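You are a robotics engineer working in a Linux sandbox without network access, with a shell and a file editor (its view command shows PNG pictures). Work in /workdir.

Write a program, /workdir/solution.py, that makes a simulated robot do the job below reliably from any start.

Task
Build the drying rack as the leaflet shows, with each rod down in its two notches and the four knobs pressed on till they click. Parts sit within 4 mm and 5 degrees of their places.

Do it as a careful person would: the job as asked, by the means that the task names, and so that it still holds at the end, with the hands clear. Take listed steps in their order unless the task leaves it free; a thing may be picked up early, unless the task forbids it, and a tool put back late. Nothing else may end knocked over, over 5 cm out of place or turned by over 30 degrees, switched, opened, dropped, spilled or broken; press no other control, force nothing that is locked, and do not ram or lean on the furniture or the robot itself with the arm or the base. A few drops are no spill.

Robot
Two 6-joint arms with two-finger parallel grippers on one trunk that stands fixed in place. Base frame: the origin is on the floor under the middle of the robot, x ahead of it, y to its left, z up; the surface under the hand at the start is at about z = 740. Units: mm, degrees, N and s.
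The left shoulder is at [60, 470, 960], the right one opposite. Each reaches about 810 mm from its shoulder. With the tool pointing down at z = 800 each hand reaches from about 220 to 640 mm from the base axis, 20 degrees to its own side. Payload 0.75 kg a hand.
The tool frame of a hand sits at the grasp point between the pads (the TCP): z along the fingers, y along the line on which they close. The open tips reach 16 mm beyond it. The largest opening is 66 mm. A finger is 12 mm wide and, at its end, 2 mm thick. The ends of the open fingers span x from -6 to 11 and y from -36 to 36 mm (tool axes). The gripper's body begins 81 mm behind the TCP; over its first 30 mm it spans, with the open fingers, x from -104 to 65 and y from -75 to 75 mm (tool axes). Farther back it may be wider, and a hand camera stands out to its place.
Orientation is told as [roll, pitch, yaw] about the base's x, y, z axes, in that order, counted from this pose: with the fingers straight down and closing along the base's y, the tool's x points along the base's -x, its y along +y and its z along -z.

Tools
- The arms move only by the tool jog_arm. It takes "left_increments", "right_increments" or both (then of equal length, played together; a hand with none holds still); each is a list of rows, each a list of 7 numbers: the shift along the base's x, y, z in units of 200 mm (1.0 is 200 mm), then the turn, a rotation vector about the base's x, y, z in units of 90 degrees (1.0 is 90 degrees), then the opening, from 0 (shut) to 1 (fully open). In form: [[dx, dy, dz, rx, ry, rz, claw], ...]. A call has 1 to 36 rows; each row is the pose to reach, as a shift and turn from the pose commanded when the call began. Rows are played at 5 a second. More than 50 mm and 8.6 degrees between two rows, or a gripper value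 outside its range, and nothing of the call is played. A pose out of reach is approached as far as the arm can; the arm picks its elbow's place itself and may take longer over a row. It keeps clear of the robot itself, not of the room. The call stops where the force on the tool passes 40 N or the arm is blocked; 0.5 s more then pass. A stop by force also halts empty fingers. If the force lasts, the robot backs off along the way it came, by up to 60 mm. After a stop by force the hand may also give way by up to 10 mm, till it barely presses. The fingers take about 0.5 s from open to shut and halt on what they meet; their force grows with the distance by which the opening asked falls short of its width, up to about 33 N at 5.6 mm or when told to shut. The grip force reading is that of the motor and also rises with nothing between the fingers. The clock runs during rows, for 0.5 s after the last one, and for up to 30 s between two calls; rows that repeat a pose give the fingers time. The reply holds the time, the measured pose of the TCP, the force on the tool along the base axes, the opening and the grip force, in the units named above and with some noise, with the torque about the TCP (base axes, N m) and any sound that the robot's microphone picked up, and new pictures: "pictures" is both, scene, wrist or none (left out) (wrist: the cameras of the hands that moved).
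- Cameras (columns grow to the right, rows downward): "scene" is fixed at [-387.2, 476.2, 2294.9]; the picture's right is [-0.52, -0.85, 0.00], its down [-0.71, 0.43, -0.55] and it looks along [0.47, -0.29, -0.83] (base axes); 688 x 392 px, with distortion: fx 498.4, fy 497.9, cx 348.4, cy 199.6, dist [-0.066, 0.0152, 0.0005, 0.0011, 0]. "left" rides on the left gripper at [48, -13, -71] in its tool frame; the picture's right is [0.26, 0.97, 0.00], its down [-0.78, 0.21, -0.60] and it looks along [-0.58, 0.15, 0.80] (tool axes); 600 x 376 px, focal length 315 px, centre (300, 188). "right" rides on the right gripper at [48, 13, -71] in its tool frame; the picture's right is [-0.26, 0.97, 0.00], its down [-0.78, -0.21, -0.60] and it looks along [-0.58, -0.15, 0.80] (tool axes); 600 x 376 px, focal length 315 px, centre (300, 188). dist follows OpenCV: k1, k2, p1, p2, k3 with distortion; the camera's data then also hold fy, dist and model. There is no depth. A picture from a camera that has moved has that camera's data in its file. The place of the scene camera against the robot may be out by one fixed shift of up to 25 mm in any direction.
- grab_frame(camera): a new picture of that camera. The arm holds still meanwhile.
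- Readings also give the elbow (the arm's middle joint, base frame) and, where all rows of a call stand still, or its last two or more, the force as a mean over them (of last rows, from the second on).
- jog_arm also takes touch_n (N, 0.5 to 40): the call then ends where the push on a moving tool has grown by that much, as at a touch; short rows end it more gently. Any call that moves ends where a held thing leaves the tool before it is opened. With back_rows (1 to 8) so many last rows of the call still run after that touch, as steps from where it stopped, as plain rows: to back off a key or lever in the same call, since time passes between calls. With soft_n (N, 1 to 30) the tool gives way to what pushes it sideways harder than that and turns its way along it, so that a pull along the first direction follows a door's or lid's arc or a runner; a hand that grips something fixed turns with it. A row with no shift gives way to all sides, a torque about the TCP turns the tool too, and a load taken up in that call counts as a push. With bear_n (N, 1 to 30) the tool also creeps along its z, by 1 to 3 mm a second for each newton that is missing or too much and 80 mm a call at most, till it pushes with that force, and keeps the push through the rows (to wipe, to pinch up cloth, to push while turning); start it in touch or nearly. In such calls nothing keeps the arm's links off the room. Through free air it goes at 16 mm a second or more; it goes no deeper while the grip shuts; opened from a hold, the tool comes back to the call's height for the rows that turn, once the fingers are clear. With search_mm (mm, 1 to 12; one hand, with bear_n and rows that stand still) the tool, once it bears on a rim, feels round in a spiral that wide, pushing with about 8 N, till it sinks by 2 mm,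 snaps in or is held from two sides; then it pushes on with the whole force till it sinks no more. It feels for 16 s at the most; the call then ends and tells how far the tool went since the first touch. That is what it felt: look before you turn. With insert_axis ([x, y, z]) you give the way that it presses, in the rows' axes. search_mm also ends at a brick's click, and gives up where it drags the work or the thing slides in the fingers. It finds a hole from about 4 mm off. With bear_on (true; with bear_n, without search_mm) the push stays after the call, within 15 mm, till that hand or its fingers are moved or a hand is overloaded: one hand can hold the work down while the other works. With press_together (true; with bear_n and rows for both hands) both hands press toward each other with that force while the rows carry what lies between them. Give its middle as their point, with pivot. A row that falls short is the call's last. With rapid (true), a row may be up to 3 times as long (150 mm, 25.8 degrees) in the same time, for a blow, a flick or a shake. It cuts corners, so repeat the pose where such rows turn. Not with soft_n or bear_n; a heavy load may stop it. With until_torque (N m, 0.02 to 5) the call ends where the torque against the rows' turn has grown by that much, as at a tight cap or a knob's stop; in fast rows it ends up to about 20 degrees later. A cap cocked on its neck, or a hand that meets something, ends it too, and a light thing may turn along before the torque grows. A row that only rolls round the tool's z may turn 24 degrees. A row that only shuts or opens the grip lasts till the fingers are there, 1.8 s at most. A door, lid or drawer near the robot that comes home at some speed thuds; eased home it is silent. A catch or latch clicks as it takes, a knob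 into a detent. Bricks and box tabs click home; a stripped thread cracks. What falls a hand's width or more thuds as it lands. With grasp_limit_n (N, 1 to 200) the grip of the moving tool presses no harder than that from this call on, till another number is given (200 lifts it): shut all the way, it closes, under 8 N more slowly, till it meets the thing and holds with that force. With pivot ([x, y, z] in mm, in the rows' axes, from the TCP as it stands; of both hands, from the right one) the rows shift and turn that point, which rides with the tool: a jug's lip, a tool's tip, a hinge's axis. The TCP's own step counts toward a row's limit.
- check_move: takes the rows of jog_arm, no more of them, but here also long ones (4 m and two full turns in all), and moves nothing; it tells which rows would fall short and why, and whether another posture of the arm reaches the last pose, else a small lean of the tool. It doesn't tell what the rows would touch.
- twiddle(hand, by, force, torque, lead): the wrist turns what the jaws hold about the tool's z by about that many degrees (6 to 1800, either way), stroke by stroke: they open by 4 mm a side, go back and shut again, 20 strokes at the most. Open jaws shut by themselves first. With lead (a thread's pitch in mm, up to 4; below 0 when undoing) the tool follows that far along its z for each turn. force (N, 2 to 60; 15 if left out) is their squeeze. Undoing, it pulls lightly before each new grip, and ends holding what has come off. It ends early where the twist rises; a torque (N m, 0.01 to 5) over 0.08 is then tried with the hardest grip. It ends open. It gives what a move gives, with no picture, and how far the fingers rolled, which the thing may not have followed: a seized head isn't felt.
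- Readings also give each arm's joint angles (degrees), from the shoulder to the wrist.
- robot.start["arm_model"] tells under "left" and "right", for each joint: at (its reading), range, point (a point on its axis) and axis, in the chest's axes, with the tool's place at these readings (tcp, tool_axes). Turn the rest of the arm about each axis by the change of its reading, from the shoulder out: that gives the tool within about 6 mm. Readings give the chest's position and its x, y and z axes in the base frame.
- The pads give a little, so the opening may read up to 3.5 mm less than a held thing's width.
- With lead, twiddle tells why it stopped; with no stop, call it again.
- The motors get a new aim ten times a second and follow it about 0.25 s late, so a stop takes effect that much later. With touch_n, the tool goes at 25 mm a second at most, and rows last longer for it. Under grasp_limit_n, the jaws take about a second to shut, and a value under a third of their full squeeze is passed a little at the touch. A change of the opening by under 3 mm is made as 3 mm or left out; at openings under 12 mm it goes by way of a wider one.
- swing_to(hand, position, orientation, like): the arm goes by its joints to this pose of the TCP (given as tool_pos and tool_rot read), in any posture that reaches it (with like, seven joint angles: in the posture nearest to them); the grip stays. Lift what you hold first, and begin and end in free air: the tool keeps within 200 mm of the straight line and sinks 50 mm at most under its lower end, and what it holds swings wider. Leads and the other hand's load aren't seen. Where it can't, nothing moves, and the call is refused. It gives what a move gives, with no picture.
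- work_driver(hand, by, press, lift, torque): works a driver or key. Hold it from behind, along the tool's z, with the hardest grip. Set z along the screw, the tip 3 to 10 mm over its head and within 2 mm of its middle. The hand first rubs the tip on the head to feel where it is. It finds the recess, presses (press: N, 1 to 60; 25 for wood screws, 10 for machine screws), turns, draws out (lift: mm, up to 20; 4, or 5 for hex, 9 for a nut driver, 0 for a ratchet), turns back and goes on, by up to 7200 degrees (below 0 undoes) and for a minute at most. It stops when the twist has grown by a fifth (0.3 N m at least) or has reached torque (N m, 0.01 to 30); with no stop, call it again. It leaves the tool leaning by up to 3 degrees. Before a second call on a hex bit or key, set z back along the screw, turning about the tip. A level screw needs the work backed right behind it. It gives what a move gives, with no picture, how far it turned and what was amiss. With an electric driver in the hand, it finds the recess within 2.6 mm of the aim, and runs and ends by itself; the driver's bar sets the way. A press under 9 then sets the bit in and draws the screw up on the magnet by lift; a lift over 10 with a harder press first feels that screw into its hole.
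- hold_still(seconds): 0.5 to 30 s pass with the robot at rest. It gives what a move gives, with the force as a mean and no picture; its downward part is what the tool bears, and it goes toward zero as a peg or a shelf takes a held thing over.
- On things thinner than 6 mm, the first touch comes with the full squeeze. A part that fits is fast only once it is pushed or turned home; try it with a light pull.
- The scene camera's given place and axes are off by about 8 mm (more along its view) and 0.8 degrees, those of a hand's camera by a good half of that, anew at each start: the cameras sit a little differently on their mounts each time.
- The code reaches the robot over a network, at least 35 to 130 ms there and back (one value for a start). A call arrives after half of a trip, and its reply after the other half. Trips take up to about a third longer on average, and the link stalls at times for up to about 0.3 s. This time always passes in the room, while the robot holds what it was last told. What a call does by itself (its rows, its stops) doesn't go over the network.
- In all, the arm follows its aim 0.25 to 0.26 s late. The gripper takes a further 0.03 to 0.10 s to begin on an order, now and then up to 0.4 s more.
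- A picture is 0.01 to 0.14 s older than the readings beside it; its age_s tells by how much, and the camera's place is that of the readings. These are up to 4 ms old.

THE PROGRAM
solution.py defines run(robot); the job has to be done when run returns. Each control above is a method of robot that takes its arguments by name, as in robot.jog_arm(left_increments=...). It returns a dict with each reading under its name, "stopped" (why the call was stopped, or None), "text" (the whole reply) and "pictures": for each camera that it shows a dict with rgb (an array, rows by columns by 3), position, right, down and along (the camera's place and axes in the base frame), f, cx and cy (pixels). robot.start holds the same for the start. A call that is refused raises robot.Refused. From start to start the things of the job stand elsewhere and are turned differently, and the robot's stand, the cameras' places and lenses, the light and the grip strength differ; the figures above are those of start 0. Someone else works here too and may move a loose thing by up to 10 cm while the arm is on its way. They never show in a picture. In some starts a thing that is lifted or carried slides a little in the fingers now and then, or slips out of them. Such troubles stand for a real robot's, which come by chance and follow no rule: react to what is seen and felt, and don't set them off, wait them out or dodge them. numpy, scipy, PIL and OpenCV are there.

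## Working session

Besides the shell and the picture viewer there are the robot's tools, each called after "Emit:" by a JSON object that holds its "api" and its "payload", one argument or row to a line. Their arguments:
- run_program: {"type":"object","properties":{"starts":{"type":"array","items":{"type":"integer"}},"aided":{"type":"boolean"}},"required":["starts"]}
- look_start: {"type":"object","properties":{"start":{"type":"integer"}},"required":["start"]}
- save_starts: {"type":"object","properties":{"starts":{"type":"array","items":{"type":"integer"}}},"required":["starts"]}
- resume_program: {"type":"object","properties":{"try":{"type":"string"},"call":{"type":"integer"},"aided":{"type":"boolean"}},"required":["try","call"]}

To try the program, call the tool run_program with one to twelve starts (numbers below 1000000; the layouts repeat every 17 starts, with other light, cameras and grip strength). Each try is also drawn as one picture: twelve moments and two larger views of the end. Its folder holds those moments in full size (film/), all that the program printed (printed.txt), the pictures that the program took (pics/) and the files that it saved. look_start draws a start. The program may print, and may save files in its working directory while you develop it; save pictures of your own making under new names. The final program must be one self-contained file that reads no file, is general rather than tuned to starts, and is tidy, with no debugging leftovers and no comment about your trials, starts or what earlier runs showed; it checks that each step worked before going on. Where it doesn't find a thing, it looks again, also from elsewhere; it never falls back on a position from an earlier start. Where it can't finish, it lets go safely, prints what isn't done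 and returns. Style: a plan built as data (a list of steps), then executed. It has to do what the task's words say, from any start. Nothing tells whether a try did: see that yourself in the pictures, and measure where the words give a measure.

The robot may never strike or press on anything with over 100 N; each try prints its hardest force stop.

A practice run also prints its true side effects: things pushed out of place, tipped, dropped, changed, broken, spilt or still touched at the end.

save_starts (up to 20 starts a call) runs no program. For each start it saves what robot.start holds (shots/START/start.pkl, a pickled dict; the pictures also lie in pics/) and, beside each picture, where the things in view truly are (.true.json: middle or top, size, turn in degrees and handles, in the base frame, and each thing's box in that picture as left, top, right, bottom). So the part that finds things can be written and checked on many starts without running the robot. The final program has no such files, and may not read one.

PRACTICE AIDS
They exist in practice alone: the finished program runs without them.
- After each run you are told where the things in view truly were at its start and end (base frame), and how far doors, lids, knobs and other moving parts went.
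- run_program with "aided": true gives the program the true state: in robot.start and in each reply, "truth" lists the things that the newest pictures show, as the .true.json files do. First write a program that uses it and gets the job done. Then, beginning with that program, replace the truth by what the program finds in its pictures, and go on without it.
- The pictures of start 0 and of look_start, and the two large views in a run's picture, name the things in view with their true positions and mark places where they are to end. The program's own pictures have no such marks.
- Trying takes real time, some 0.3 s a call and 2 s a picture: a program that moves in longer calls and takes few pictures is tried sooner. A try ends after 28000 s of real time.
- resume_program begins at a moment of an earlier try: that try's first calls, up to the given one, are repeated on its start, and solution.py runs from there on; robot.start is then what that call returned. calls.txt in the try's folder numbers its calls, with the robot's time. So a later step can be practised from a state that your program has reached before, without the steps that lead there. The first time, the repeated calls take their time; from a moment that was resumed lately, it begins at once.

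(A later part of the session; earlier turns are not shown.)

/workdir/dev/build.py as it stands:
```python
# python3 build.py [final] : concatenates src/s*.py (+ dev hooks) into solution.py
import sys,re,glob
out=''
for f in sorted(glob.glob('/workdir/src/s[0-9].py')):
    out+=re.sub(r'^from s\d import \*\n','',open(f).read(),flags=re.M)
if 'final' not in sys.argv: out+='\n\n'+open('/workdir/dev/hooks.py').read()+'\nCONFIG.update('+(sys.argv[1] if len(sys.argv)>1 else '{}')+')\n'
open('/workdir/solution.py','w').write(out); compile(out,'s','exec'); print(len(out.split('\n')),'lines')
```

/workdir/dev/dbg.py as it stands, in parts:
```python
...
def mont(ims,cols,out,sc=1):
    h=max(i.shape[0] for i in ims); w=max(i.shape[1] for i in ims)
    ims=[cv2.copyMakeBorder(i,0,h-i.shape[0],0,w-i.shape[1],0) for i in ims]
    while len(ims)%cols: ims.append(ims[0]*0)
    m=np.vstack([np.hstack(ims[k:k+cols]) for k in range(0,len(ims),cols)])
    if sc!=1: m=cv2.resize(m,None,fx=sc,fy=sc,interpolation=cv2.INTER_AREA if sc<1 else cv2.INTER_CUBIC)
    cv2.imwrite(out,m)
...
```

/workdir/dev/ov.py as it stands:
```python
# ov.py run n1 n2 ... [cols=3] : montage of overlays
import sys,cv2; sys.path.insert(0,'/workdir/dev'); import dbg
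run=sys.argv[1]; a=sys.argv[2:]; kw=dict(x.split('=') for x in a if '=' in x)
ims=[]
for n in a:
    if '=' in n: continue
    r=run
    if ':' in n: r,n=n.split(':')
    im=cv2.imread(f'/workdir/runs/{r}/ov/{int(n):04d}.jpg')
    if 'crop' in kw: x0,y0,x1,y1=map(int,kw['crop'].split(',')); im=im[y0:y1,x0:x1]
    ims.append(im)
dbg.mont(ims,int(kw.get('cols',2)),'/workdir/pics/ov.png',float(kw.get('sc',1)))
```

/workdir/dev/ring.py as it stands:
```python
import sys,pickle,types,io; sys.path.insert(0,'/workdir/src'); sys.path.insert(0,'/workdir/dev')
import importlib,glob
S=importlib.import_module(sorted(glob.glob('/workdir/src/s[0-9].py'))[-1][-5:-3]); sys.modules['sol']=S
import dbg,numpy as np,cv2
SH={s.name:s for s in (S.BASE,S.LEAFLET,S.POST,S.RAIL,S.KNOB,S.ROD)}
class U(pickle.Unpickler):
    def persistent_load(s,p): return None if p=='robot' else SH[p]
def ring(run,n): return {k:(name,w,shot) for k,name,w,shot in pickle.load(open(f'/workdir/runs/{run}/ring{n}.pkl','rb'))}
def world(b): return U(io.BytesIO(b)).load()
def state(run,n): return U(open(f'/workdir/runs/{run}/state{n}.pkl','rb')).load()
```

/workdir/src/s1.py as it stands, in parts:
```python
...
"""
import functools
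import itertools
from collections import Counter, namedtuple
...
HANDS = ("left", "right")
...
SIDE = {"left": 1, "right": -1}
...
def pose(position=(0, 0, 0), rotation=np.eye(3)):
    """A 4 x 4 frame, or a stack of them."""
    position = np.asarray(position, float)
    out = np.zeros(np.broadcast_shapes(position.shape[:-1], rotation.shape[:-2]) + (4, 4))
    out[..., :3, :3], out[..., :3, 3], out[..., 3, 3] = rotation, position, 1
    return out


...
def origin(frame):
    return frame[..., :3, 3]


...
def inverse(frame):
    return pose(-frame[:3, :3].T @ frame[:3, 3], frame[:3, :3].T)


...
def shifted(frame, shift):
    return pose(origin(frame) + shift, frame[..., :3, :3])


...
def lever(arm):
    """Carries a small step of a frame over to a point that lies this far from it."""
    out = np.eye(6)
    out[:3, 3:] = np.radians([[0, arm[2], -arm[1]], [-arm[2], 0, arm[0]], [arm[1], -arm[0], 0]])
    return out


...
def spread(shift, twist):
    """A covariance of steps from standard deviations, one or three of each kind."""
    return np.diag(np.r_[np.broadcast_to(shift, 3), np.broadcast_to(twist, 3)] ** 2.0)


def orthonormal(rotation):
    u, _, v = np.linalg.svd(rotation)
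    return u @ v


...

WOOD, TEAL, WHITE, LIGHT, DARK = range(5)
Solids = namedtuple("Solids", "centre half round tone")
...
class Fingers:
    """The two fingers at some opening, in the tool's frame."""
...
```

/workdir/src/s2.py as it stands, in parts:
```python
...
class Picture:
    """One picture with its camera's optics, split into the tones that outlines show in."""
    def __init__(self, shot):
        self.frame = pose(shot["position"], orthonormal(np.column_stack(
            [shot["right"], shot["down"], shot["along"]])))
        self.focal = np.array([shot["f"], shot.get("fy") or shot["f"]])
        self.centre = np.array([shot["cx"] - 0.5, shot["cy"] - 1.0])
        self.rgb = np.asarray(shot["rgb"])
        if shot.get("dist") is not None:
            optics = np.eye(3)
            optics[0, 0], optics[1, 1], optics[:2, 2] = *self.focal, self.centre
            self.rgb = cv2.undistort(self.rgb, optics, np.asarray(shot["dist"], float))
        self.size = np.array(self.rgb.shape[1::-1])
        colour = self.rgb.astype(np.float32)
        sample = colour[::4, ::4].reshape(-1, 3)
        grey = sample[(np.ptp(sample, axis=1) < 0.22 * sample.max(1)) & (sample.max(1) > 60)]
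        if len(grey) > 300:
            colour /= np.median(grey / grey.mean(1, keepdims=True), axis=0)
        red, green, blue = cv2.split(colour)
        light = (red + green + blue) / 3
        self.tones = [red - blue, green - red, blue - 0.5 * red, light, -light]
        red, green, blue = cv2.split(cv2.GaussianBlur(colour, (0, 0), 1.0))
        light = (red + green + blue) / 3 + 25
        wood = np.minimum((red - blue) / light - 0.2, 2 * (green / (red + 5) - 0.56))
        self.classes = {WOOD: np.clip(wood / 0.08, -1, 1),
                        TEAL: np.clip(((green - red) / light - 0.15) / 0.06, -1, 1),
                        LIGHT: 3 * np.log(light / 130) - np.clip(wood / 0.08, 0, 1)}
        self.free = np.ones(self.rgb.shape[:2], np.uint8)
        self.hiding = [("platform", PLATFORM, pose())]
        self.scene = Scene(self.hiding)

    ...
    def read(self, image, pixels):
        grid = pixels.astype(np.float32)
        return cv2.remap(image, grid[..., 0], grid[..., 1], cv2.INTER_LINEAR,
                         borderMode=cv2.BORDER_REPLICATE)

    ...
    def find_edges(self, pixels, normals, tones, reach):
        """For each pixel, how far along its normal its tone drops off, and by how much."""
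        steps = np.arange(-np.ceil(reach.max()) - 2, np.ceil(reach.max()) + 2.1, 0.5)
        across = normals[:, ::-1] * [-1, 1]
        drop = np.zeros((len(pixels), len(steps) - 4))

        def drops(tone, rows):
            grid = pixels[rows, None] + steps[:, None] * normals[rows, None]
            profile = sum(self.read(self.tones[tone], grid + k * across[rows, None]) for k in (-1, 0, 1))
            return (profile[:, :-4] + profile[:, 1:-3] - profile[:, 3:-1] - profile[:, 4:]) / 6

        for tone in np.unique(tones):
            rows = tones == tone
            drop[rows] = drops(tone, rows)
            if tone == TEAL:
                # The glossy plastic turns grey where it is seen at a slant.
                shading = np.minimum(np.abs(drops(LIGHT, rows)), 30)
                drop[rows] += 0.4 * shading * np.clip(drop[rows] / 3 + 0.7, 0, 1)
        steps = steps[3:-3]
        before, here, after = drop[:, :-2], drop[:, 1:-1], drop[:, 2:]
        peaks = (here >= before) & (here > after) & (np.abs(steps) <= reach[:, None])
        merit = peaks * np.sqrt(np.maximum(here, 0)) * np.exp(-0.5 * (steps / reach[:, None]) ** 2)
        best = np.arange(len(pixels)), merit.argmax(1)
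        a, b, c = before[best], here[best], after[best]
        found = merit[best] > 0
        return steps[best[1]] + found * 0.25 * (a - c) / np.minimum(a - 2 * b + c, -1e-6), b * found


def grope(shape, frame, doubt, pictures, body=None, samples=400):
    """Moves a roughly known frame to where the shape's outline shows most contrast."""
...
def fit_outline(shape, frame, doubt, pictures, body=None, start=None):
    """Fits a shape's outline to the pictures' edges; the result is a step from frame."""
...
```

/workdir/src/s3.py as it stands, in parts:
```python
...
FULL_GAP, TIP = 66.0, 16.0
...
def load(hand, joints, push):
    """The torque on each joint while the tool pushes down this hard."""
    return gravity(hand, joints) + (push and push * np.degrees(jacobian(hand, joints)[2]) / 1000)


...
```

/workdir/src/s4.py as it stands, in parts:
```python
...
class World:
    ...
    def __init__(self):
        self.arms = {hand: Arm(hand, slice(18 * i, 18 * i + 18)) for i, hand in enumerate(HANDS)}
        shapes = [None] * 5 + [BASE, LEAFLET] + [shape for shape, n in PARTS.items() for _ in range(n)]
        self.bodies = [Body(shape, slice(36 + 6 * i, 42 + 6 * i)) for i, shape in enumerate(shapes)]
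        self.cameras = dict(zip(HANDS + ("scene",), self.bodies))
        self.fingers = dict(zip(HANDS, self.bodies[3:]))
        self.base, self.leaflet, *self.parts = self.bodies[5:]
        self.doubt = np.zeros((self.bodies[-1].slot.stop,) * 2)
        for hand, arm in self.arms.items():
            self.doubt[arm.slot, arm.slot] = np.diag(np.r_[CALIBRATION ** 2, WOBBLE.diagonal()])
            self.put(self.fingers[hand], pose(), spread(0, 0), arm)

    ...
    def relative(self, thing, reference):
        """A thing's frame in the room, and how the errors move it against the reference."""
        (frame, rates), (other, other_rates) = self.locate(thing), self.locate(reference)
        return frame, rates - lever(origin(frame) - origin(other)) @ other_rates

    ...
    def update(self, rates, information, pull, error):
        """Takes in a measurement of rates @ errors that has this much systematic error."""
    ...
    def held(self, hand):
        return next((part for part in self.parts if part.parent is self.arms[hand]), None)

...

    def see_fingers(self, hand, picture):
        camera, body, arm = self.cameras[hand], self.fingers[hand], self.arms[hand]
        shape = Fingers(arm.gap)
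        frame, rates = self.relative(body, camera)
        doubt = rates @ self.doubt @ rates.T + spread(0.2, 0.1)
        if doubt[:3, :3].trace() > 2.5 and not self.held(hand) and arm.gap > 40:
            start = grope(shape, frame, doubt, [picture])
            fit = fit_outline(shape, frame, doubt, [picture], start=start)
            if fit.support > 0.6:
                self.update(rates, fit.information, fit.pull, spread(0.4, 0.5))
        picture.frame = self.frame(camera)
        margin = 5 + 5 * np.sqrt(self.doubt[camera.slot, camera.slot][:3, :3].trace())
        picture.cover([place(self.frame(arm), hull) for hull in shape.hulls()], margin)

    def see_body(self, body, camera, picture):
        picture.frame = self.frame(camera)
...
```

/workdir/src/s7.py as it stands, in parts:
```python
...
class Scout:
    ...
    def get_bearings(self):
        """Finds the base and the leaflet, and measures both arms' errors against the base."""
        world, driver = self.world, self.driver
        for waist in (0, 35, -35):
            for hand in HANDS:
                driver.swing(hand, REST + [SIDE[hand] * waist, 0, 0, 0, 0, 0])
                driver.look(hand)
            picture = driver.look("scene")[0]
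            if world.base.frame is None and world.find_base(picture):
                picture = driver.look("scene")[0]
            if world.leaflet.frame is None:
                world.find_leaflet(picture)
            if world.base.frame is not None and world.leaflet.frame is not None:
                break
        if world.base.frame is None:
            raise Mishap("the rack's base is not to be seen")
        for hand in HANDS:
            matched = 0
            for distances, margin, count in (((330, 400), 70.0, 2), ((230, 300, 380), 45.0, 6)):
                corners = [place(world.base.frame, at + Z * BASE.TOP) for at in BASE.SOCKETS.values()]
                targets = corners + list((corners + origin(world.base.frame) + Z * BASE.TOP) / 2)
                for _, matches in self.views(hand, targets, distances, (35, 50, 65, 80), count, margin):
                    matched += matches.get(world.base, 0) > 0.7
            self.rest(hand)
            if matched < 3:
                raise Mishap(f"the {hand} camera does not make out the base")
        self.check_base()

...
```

```bash
cd /workdir; cat > dev/m1.py <<'E'
from ring import *
np.set_printoptions(precision=2,suppress=True,linewidth=170)
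import glob,re
for s in (0,7,3):
    run=f'015_start{s}'
    ns=sorted(int(re.findall(r'state(\d+)',f)[0]) for f in glob.glob(f'/workdir/runs/{run}/state*.pkl'))
    for n in ns[1:]:
        w=state(run,n).world
        for h in S.HANDS:
            c=w.cameras[h]; a=w.arms[h]
            print(s,n,h[0],'cam',S.origin(c.frame),np.sqrt(w.doubt[c.slot,c.slot].diagonal()),'err',a.errors[:6],a.errors[6:12])
E
cd dev; python3 m1.py; cat dbg.py | head -40; ls ../runs/015_start7/pics | head -5;  ls ../runs/015_start7/pics | wc -l
```

```text
0 43 l cam [ 50.62 -12.96 -72.45] [0.28 0.47 0.38 0.07 0.07 0.39] err [-0.79  0.34 -0.62  2.9   0.28 -0.19] [ 0.   -0.01  0.03  0.36  0.26  0.2 ]
0 43 r cam [ 49.81   9.93 -71.15] [0.25 0.44 0.36 0.07 0.07 0.4 ] err [ 0.3  -0.03 -0.26  0.56 -1.33  4.19] [ 0.   -0.    0.03  0.3   0.17  0.21]
0 81 l cam [ 50.66 -12.81 -72.3 ] [0.27 0.44 0.36 0.06 0.06 0.39] err [-0.76  0.35 -0.69  2.92  0.3  -0.17] [ 0.   -0.    0.03  0.34  0.27  0.2 ]
0 81 r cam [ 49.75   9.92 -71.27] [0.23 0.42 0.3  0.06 0.06 0.4 ] err [ 0.24 -0.   -0.32  0.58 -1.33  4.1 ] [0.   0.   0.03 0.23 0.21 0.21]
0 130 l cam [ 50.76 -12.77 -72.19] [0.21 0.38 0.29 0.05 0.05 0.37] err [-0.75  0.33 -0.55  2.94  0.3  -0.2 ] [ 0.   -0.   -0.01  0.34  0.3   0.2 ]
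0 130 r cam [ 49.7    9.8  -71.32] [0.21 0.37 0.27 0.05 0.05 0.37] err [ 0.24 -0.   -0.19  0.58 -1.33  4.18] [ 0.    0.   -0.01  0.2   0.29  0.21]
0 151 l cam [ 50.82 -12.71 -72.24] [0.21 0.35 0.28 0.05 0.05 0.34] err [-0.75  0.36 -0.51  2.94  0.3  -0.26] [ 0.   -0.   -0.02  0.34  0.28  0.2 ]
0 151 r cam [ 49.68   9.77 -71.31] [0.2  0.37 0.26 0.05 0.05 0.37] err [ 0.23 -0.02 -0.15  0.59 -1.34  4.18] [ 0.    0.   -0.02  0.17  0.27  0.2 ]
0 199 l cam [ 50.84 -12.75 -72.11] [0.19 0.34 0.26 0.04 0.05 0.34] err [-0.75  0.37 -0.5   2.94  0.28 -0.25] [ 0.   -0.   -0.03  0.32  0.26  0.2 ]
0 199 r cam [ 49.67   9.73 -71.3 ] [0.19 0.34 0.24 0.05 0.05 0.35] err [ 0.22 -0.06 -0.19  0.59 -1.36  4.17] [ 0.    0.01 -0.    0.17  0.22  0.19]
7 42 l cam [ 44.96 -12.93 -61.78] [0.31 0.44 0.56 0.07 0.08 0.39] err [-0.52 -1.05  1.27  1.38 -2.3   2.26] [ 0.   -0.01  0.05  0.44  0.31  0.2 ]
7 42 r cam [ 43.03  12.92 -64.13] [0.27 0.44 0.34 0.07 0.07 0.4 ] err [-0.71 -0.66  0.62  1.09 -0.56 -0.97] [0.   0.01 0.05 0.33 0.14 0.2 ]
7 80 l cam [ 45.76 -12.52 -63.42] [0.29 0.42 0.49 0.06 0.07 0.39] err [-0.63 -1.11  1.03  1.28 -2.36  2.2 ] [0.   0.03 0.03 0.35 0.32 0.2 ]
7 80 r cam [ 43.11  13.27 -64.23] [0.26 0.41 0.32 0.06 0.06 0.4 ] err [-0.69 -0.69  0.65  1.08 -0.52 -0.92] [0.   0.01 0.04 0.3  0.11 0.21]
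7 139 l cam [ 46.57 -11.69 -65.73] [0.26 0.36 0.37 0.05 0.06 0.37] err [-0.75 -0.89  0.69  1.27 -2.41  2.09] [0.   0.05 0.07 0.32 0.29 0.19]
7 139 r cam [ 42.86  13.44 -64.18] [0.24 0.35 0.28 0.05 0.06 0.37] err [-0.64 -0.58  0.63  1.1  -0.53 -0.83] [0.   0.01 0.01 0.27 0.09 0.21]
7 202 l cam [ 47.15 -11.27 -66.38] [0.22 0.32 0.32 0.05 0.05 0.34] err [-0.8  -0.79  0.57  1.26 -2.47  2.  ] [0.   0.05 0.08 0.32 0.26 0.19]
7 202 r cam [ 42.61  13.34 -64.29] [0.21 0.32 0.25 0.05 0.05 0.35] err [-0.66 -0.61  0.7   1.1  -0.55 -0.81] [ 0.    0.01 -0.    0.27  0.06  0.23]
3 42 l cam [ 46.73 -10.68 -69.67] [0.27 0.44 0.37 0.07 0.07 0.39] err [ 0.41 -0.34  0.47  0.23 -0.08  0.27] [0.   0.   0.05 0.3  0.21 0.2 ]
3 42 r cam [ 45.74  14.2  -72.88] [0.28 0.43 0.35 0.09 0.07 0.39] err [ 0.18 -0.09 -0.1   1.18 -1.71 -3.2 ] [0.   0.   0.04 0.29 0.19 0.2 ]
3 80 l cam [ 46.85 -10.68 -69.6 ] [0.25 0.41 0.36 0.05 0.06 0.39] err [ 0.4  -0.4   0.5   0.23 -0.09  0.26] [0.   0.01 0.03 0.29 0.18 0.2 ]
3 80 r cam [ 45.83  14.17 -72.89] [0.25 0.41 0.31 0.07 0.06 0.39] err [ 0.17 -0.13 -0.09  1.18 -1.69 -3.23] [0.   0.   0.04 0.26 0.19 0.2 ]
3 132 l cam [ 46.78 -10.55 -69.43] [0.21 0.35 0.29 0.05 0.05 0.36] err [ 0.39 -0.41  0.53  0.28 -0.09  0.23] [0.   0.01 0.02 0.27 0.22 0.2 ]
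3 132 r cam [ 45.79  13.96 -72.94] [0.23 0.36 0.28 0.06 0.06 0.36] err [ 0.14 -0.16 -0.05  1.19 -1.7  -3.22] [0.   0.01 0.04 0.27 0.18 0.2 ]
3 183 l cam [ 46.8  -10.47 -69.35] [0.18 0.32 0.26 0.04 0.05 0.34] err [ 0.39 -0.39  0.56  0.28 -0.08  0.21] [ 0.    0.01 -0.    0.24  0.23  0.21]
3 183 r cam [ 45.83  14.02 -72.94] [0.21 0.33 0.27 0.05 0.05 0.34] err [ 0.12 -0.12 -0.06  1.2  -1.68 -3.24] [0.   0.   0.03 0.26 0.19 0.2 ]
import sys; sys.path.insert(0,'/workdir/src')
import numpy as np, cv2, pickle, time
np.set_printoptions(suppress=True,precision=2,linewidth=200)
def overlay(S,world,pic,text='',sc=1,extra=()):
    im=pic.rgb[:,:,::-1].copy(); im[pic.free==0]=im[pic.free==0]*.6+np.array([50,0,0])
    if sc!=1: im=cv2.resize(im,None,fx=sc,fy=sc,interpolation=cv2.INTER_CUBIC)
    for b,sh,f in [(b,b.shape,world.frame(b)) for b in world.known()]+[(None,s,f) for s,f in extra]:
        s=pic.sight(sh,f,b)
        for u,v in (pic.pixels(S.place(f,s.point))+.5)*sc-.5: cv2.circle(im,(int(round(u*4)),int(round(v*4))),3,(255,0,255) if sh.tone!=1 else (0,0,255),-1,cv2.LINE_AA,2)
    cv2.putText(im,text,(4,14),0,.45,(0,255,255),1,cv2.LINE_AA)
    return im
def mont(ims,cols,out,sc=1):
    h=max(i.shape[0] for i in ims); w=max(i.shape[1] for i in ims)
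    ims=[cv2.copyMakeBorder(i,0,h-i.shape[0],0,w-i.shape[1],0) for i in ims]
    while len(ims)%cols: ims.append(ims[0]*0)
    m=np.vstack([np.hstack(ims[k:k+cols]) for k in range(0,len(ims),cols)])
    if sc!=1: m=cv2.resize(m,None,fx=sc,fy=sc,interpolation=cv2.INTER_AREA if sc<1 else cv2.INTER_CUBIC)
    cv2.imwrite(out,m)
def feed(S,w,r):
    for h in S.HANDS:
        q=np.array(r[h+'_joint angles'])[S.READ_JOINTS]*np.array([-S.SIDE[h],1,1,-S.SIDE[h],1,-S.SIDE[h]])
        T=S.pose(r[h+'_tool_pos'],S.Rotation.from_euler('xyz',r[h+'_tool_rot'],degrees=True).as_matrix()@S.TOOL_DOWN)
        Jm=S.jacobian(h,q); q=q+np.linalg.solve(Jm.T@Jm+np.eye(6)*.5,Jm.T@S.step_to(S.tool_at(h,q),T))
        w.read(w.arms[h],q,r[h+'_finger_gap'])
000_left.json
000_left.png
000_right.json
000_right.png
000_scene.json
152
```

```bash
cd /workdir; ls runs/015_start7/pics | head -12; python3 - <<'E'
import sys; sys.path.insert(0,'dev')
import cv2,dbg,glob
fs=sorted(glob.glob('runs/015_start7/pics/*_left.png'))[1:5]
print(fs)
dbg.mont([cv2.imread(f) for f in fs],2,'pics/ov.png')
E
head -12 runs/015_start7/dev.txt | cut -c1-150; cat runs/015_start7/pics/000_left.json; ls shots | wc -l; ls shots/7 shots/7/pics
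```

```text
000_left.json
000_left.png
000_right.json
000_right.png
000_scene.json
000_scene.png
002_left.json
002_left.png
004_right.json
004_right.png
005_scene.json
005_scene.png
['runs/015_start7/pics/002_left.png', 'runs/015_start7/pics/008_left.png', 'runs/015_start7/pics/011_left.png', 'runs/015_start7/pics/013_left.png']
[0 0s] STEP 0 get bearings base False sim 0 robot 0s
[1 1s]   swi l 0r [ 332.9  469.6 1093.9] F [2.3 0.  1.3] gap 65.9 
[2 2s]   look left 
[3 3s]   swi r 0r [ 333.3 -469.9 1094.5] F [ 2.2 -0.6  1.4] gap 65.9 
[4 4s]   look right 
[5 5s]   look scene 
[6 6s]   look scene bas-2:1.00
[7 10s]   jog l 15r [360.7 110.9 915.6] F [-2.5  1.4  0.3] gap 65.9  left joints allow a turn about the tool's z of: [120.0, -220.0]
[7 10s]  travel left True [-33.6  18.8 104.6 -53.4  54.4  48.5] err [-0.3  0.2 -0.5  0.2 -0.1 -0.4] 2.2s
[8 10s]   look left bas-2:0.91
[9 13s]   jog l 19r [137.8   4.2 964.5] F [ 0.3 -1.4 -0.8] gap 65.9  left joints allow a turn about the tool's z of: [270.0, -70.0]
[9 13s]  travel left True [-92.5  12.6 100.   37.5  53.9 -95.7] err [ 0.1 -0.1 -0.4 -0.2 -0.   0.2] 2.5s
{"position": [391.3, 324.0, 1115.5], "right": [-0.2553, 0.9668, 0.01], "down": [0.784, 0.201, 0.5874], "along": [0.5659, 0.1578, -0.8093], "f": 315.3, "cx": 300.0, "cy": 188.0, "age_s": 0.046}17
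shots/7:
pics
start.pkl

shots/7/pics:
000_left.json
000_left.png
000_left.true.json
000_right.json
000_right.png
000_right.true.json
000_scene.json
000_scene.png
000_scene.true.json
```

View /workdir/pics/ov.png

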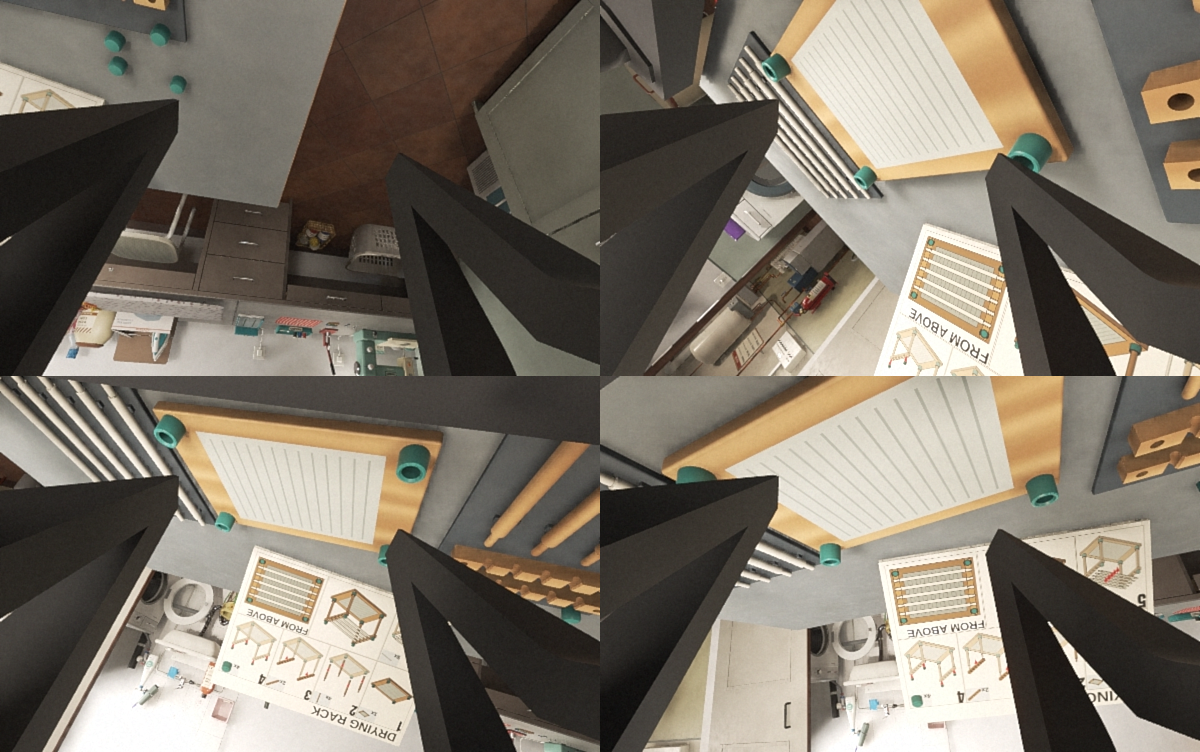

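```bash
cd /workdir; awk '/^\[14[2-9] |^\[15[0-9] |^\[16[0-9] /' runs/015_start0/dev.txt | sed 's/ *[a-z]* joints allow.*//' | cut -c1-170; python3 dev/ov.py 015_start0 143 146 149 151 cols=2
```

```text
[142 291s]   jog l 24r [265.3   5.3 951.6] F [ 0.9 -1.1  1.4] gap 14.5
[142 291s]  travel left True [-64.3  25.6 129.1   4.1 -69.8  37.2] err [-0.6 -0.4  0.6 -0.6 -0.   0.5] 5.7s
[143 292s]   look left pos0:0.59
[143 292s]     held [28.2 -0.2 10.2] [-57.3   0.7   1. ] sd vs base [0.7 1.2 1.  0.6 0.3 0.8]
[144 293s]   jog r 3r [ 333.8 -471.6 1095.4] F [ 1.  -0.5  0.1] gap 66.0
[145 297s]   jog r 17r [325.7 -29.8 975. ] F [-2.8 -2.2 -0.1] gap 66.0
[145 297s]  travel right True [ 41.2  38.6  63.1  50.9  94.4 -42.4] err [ 0.3  0.7 -1.2 -0.3  0.1  0.4] 4.0s
[146 298s]   look right bas-2:0.98 pos0:0.93 pos3:1.00
[146 298s]     held [29.6 -0.2 10. ] [-57.3   0.6   0.2] sd vs base [0.6 0.6 0.5 0.6 0.3 0.8]
[146 298s]  meeting 0.1s 10.3 [-64.8  25.4 129.8   3.6 -70.1  37.7] [ 54.9  31.8 124.6 -24.2 -71.2 -25.4] [291.4  -5.9 918.4]
[146 298s] TAKE right post0 cost 10.3 q [ 54.9  31.8 124.6 -24.2 -71.2 -25.4] part [286.6   1.7 927.8] [-6.  -1.7  7.8]
[147 300s]   jog r 3r [325.2 -29.3 976. ] F [-0.5 -0.8  0.1] gap 29.9
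[148 306s]   jog r 30r [283.5 -51.  915.9] F [0.1 0.5 1.3] gap 29.9
[148 306s]  travel right True [ 51.4  29.3 133.4 -27.  -77.3 -27.1] err [-0.4  0.  -0.  -0.5  0.   0.1] 6.4s
[149 307s]   look right pos0:0.74
[149 307s]     held [30.  -0.2 10.2] [-57.3  -0.3  -0.5] sd vs base [0.5 0.6 0.5 0.7 0.3 0.8]
[150 308s]   jog r 6r [289.7 -19.2 915.8] F [-0.5 -0.1  1.7] gap 29.9
[150 308s]  settle right miss [-1.2 -0.   0.6] [0.2 0.  0.1]
[151 309s]   look right pos0:0.45
[151 309s]     held [30.  -0.2 10.2] [-57.3  -0.3  -0.5] sd vs base [0.5 0.6 0.5 0.7 0.3 0.8]
[151 309s] MISHAP the post has shifted in the fingers
[151 309s] STEP 3 fit the post at (-1, -1) base [400.1 -30.1 740. ] sim 318 robot 249s
[152 313s]   jog r 12r [279.1 -62.7 912.9] F [ 0.   1.  -2.9] gap 29.9
[153 317s]   jog l 20r [ 332.2  470.2 1095.5] F [ 0.1 -0.5 -1.4] gap 14.5
[153 317s]  travel left True [  0. -28. 112.   0.  78.   0.] err [ 0.2  0.1 -0.3 -0.3  0.2  0.3] 4.7s
[154 322s]   jog r 24r [ 333.6 -467.7 1092.7] F [ 1.5  0.1 -2.1] gap 29.9
[154 322s]  travel right True [  0. -28. 112.   0.  78.   0.] err [ 0.7  0.2  0.2 -0.3 -0.6  0.6] 4.9s
[155 323s]   look scene bas-2:0.95 lea-1:1.00 pos1:1.00 pos2:0.97 pos3:1.00 rai4:0.95 rai5:0.92 kno6:1.00 kno7:1.00 kno8:0.91 kno9:1.00 rod10:1.00 rod11:1.00 rod12:1.00 r
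[156 324s]   look left pos0:0.99 rai4:0.93 rai5:0.98 kno6:1.00 kno7:1.00 kno8:0.85 kno9:1.00
[156 324s]     held [29.7 -0.  11.2] [-57.3  -0.1  -1.4] sd vs base [1.1 0.5 0.8 1.  0.3 0.4]
[157 324s]   look scene bas-2:0.95 lea-1:1.00 pos1:1.00 pos2:0.99 pos3:1.00 rai4:0.97 rai5:0.96 kno6:1.00 kno7:1.00 kno8:0.93 kno9:0.97 rod10:1.00 rod11:1.00 rod12:1.00 r
[157 325s]  meeting 0.2s 10.3 [-50.4  30.1 117.1  19.3 -63.1  28.1] [ 48.7  40.3 112.  -16.9 -73.5 -22.2] [392.9  -6.9 919.4]
[158 330s]   jog l 20r [365.4   5.4 952.5] F [ 0.3 -0.2  1.4] gap 14.5
[158 330s]  travel left True [-50.4  30.1 117.1  19.3 -63.1  28.1] err [-0.1 -0.3  0.4  0.3  0.  -0.1] 4.8s
[159 330s]   look left pos0:0.63
[159 330s]     held [29.6  0.  11.7] [-57.3   0.1  -1. ] sd vs base [0.7 1.  1.  0.7 0.3 0.9]
[160 331s]   jog r 3r [ 333.4 -467.7 1094.3] F [ 0.3 -0.6 -1. ] gap 66.0
[161 335s]   jog r 16r [410.9 -42.3 979.1] F [-4.1 -3.1  0.3] gap 66.0
[161 335s]  travel right True [ 33.6  40.4  59.9  53.3  85.6 -33.8] err [ 0.3 -0.2 -0.3 -0.1 -0.1  0.4] 3.5s
[162 336s]   look right bas-2:1.00 pos0:0.97 pos2:0.89 pos3:0.91 rai4:0.94 rai5:0.99 kno6:1.00
[162 336s]     held [29.7  0.  11.4] [-57.3   0.1  -1. ] sd vs base [0.3 0.4 0.3 0.6 0.2 0.8]
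[162 336s]  meeting 0.1s 10.3 [-50.5  29.9 117.7  19.6 -63.2  28.1] [ 49.2  40.6 112.2 -16.2 -74.1 -22.1] [390.   -6.1 918.2]
[162 336s] TAKE right post0 cost 10.3 q [ 49.2  40.6 112.2 -16.2 -74.1 -22.1] part [387.1   0.8 928.9] [-6.  -1.7  7.8]
[163 337s]   jog r 3r [411.1 -41.9 979.3] F [-4.  -3.2 -0.6] gap 29.9
[164 342s]   jog r 26r [370.9 -46.2 909.6] F [0.4 1.6 1.5] gap 29.9
[164 342s]  travel right True [ 47.1  38.7 121.6 -17.7 -81.6 -23.5] err [ 0.1 -0.   0.1  0.3  0.  -0.1] 5.2s
[165 343s]   look right pos0:0.91
[165 343s]     held [30.2 -0.1 10.9] [-57.3  -0.3  -0.8] sd vs base [0.4 0.5 0.5 0.7 0.3 0.9]
[166 345s]   jog r 6r [383.3 -18.  914.2] F [-1.4 -2.7  1.6] gap 29.9
[166 345s]  settle right miss [ 0.5  0.2 -0.9] [0.3 0.1 0.3]
[167 345s]   look right pos0:0.62
[167 345s]     held [30.3 -0.  10.7] [-57.3  -0.4  -0.8] sd vs base [0.4 0.5 0.5 0.7 0.3 0.9]
[168 347s]   jog r 6r [390.3  -5.3 915.3] F [-1.  -2.2  1.3] gap 29.9
[168 347s]  settle right miss [-0.8  0.5  0.5] [ 0.5 -0.1  0.3]
[169 348s]   jog r 3r [390.6  -4.9 914.2] F [-0.9 -2.2  1.3] gap 14.5
```

View /workdir/pics/ov.png

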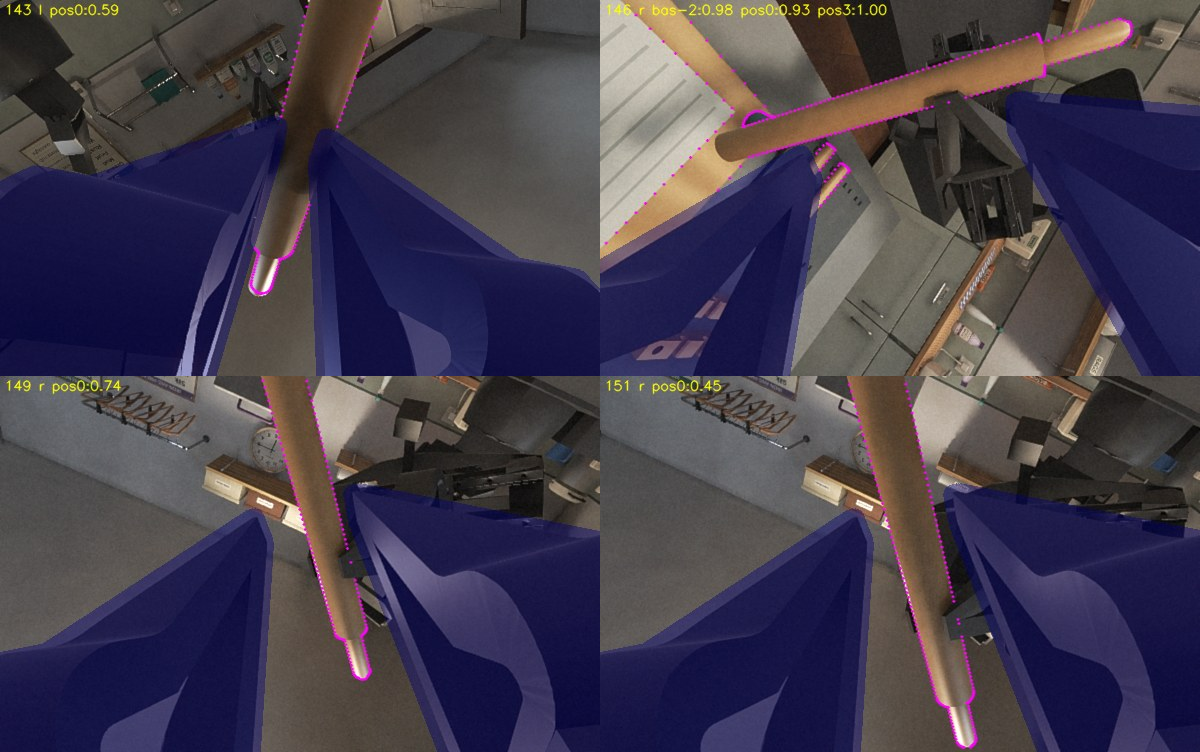

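```bash
cd /workdir; python3 - <<'E'
import re
def sub(f,a,b):
    s=open(f).read(); assert s.count(a)==1,(f,a,s.count(a)); open(f,'w').write(s.replace(a,b))
sub('src/s1.py','WOOD, TEAL, WHITE, LIGHT, DARK = range(5)','WOOD, TEAL, WHITE, LIGHT, DARK, GLARE = range(6)')
sub('src/s2.py','light, -light]','light, -light, np.maximum(light, 130)]')
sub('src/s2.py','''                drop[rows] += 0.4 * shading * np.clip(drop[rows] / 3 + 0.7, 0, 1)
''','''                drop[rows] += 0.4 * shading * np.clip(drop[rows] / 3 + 0.7, 0, 1)
            elif tone == WOOD:
                drop[rows] += np.clip(0.3 * drops(GLARE, rows), 0, 15)
''')
sub('src/s4.py','''        shape = Fingers(arm.gap)
        frame, rates = self.relative(body, camera)
        doubt = rates @ self.doubt @ rates.T + spread(0.2, 0.1)
        if doubt[:3, :3].trace() > 2.5 and not self.held(hand) and arm.gap > 40:
            start = grope(shape, frame, doubt, [picture])
            fit = fit_outline(shape, frame, doubt, [picture], start=start)
            if fit.support > 0.6:
                self.update(rates, fit.information, fit.pull, spread(0.4, 0.5))
''','''        shape = Fingers(arm.gap)
        if hand in self.backdrops and arm.gap > FULL_GAP - 1.5:
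            self.backdrops[hand].append(picture.tones[DARK])
            blend = copy.copy(picture)
            blend.tones = {DARK: np.mean(self.backdrops[hand], axis=0)}
            frame, rates = self.relative(body, camera)
            doubt = rates @ self.doubt @ rates.T + spread(0.2, 0.1)
            if len(self.backdrops[hand]) >= 4:
                fit = fit_outline(shape, frame, doubt, [blend], start=grope(shape, frame, doubt, [blend]))
                if fit.support > 0.8:
                    self.update(rates, fit.information, fit.pull, spread(0.4, 0.5))
                    del self.backdrops[hand]
''')
sub('src/s4.py','''    def see_fingers(self, hand, picture):
''','''    def see_fingers(self, hand, picture):
        """Places the camera against the fingers, in a blend of pictures, and masks the fingers."""
''')
sub('src/s4.py','''        self.fingers = dict(zip(HANDS, self.bodies[3:]))
''','''        self.fingers = dict(zip(HANDS, self.bodies[3:]))
        self.backdrops = {hand: [] for hand in HANDS}
''')
sub('src/s1.py','import functools\n','import copy\nimport functools\n')
E
cat > dev/m2.py <<'E'
# finger fit on blends, from saved pictures
from ring import *
import json,glob,copy
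from PIL import Image
for run in sorted(glob.glob('/workdir/runs/01[0145]_*')):
  for h in S.HANDS:
    fs=sorted(glob.glob(f'{run}/pics/*_{h}.png'))
    if len(fs)<9: continue
    out=[]
    for sel in (fs[1:5],fs[2:6],fs[5:9]):
        pics=[]
        for f in sel:
            d=json.load(open(f[:-3]+'json')); d['rgb']=np.array(Image.open(f).convert('RGB')); pics.append(S.Picture(d))
        b=pics[0]; b.tones={S.DARK:np.mean([p.tones[S.DARK] for p in pics],0)}
        sd=S.SIDE[h]
        m=S.pose([48,-13*sd,-71],S.orthonormal(np.array([[.26*sd,.97,0],[-.78,.21*sd,-.6],[-.58,.15*sd,.8]]).T))
        b.frame=S.shifted(m,S.Z*2000); fr=S.pose(S.Z*2000)
        L=S.lever(-S.origin(m)); doubt=L@S.spread(5,.6)@L.T+S.spread(.2,.1)
        sh=S.Fingers(65.9); fit=S.fit_outline(sh,fr,doubt,[b],start=S.grope(sh,fr,doubt,[b]))
        out+=[f'{fit.support:.2f}',S.origin(S.inverse(fit.frame)@b.frame).round(1)]
    print(run[-12:],h[0],*out)
E
cd dev; python3 m2.py
```

```text
s/010_start0 l 1.00 [ 51.2 -12.8 -72.9] 1.00 [ 51.2 -12.8 -72.9] 1.00 [ 51.1 -12.8 -72.9]
s/010_start0 r 1.00 [ 50.   10.  -71.5] 1.00 [ 50.   10.  -71.5] 1.00 [ 49.9  10.  -71.5]
s/010_start7 l 1.00 [ 48.1  -9.9 -68.6] 1.00 [ 48.1 -10.  -68.6] 0.98 [ 48.   -9.9 -68.7]
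s/010_start7 r 1.00 [ 43.2  13.4 -64. ] 1.00 [ 43.3  13.3 -64. ] 1.00 [ 43.3  13.3 -64. ]
s/011_start0 l 1.00 [ 51.2 -12.8 -72.9] 1.00 [ 51.2 -12.8 -72.9] 1.00 [ 51.2 -12.6 -72.9]
s/011_start0 r 1.00 [ 50.    9.9 -71.5] 1.00 [ 50.   10.  -71.5] 1.00 [ 49.9  10.  -71.5]
/011_start12 l 1.00 [ 46.9 -14.3 -76.9] 1.00 [ 46.9 -14.2 -76.9] 1.00 [ 46.9 -14.2 -76.9]
/011_start12 r 1.00 [ 46.   17.6 -76.2] 1.00 [ 46.   17.6 -76.1] 1.00 [ 46.   17.5 -76.1]
s/011_start3 l 1.00 [ 47.  -10.7 -69.4] 1.00 [ 47.  -10.7 -69.4] 1.00 [ 47.  -10.7 -69.4]
s/011_start3 r 0.99 [ 46.1  14.2 -73.2] 1.00 [ 46.1  14.2 -73.2] 1.00 [ 46.1  14.2 -73.2]
s/011_start7 l 1.00 [ 48.1  -9.9 -68.6] 1.00 [ 48.1 -10.  -68.6] 1.00 [ 48.  -10.  -68.7]
s/011_start7 r 1.00 [ 43.2  13.3 -64. ] 1.00 [ 43.3  13.3 -64. ] 1.00 [ 43.3  13.3 -64. ]
s/015_start0 l 1.00 [ 51.2 -12.8 -72.9] 1.00 [ 51.2 -12.8 -72.9] 1.00 [ 51.2 -12.7 -72.9]
s/015_start0 r 1.00 [ 50.   10.  -71.5] 1.00 [ 50.   10.  -71.5] 1.00 [ 49.9  10.  -71.5]
s/015_start3 l 1.00 [ 47.  -10.7 -69.4] 1.00 [ 47.  -10.7 -69.3] 1.00 [ 47.  -10.6 -69.3]
s/015_start3 r 1.00 [ 46.1  14.2 -73.2] 1.00 [ 46.1  14.2 -73.2] 1.00 [ 46.1  14.2 -73.2]
s/015_start7 l 1.00 [ 48.1 -10.  -68.7] 1.00 [ 48.1 -10.  -68.7] 1.00 [ 48.   -9.8 -68.5]
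s/015_start7 r 1.00 [ 43.2  13.3 -64. ] 1.00 [ 43.3  13.3 -64. ] 0.99 [ 43.2  13.4 -64. ]
```

```bash
cd /workdir; python3 - <<'E'
def sub(f,a,b):
    s=open(f).read(); assert s.count(a)==1,(f,a,s.count(a)); open(f,'w').write(s.replace(a,b))
sub('src/s4.py','if fit.support > 0.8:','if fit.support > 0.9:')
sub('src/s7.py','if matched < 3:','if matched < 3 or hand in world.backdrops:')
E
cat > dev/sub.py <<'E'
def sub(f,a,b):
    f='/workdir/'+f; s=open(f).read(); assert s.count(a)==1,(f,a,s.count(a)); open(f,'w').write(s.replace(a,b))
E
python3 dev/build.py "{'limit':2700}"
```

```text
2225 lines
```

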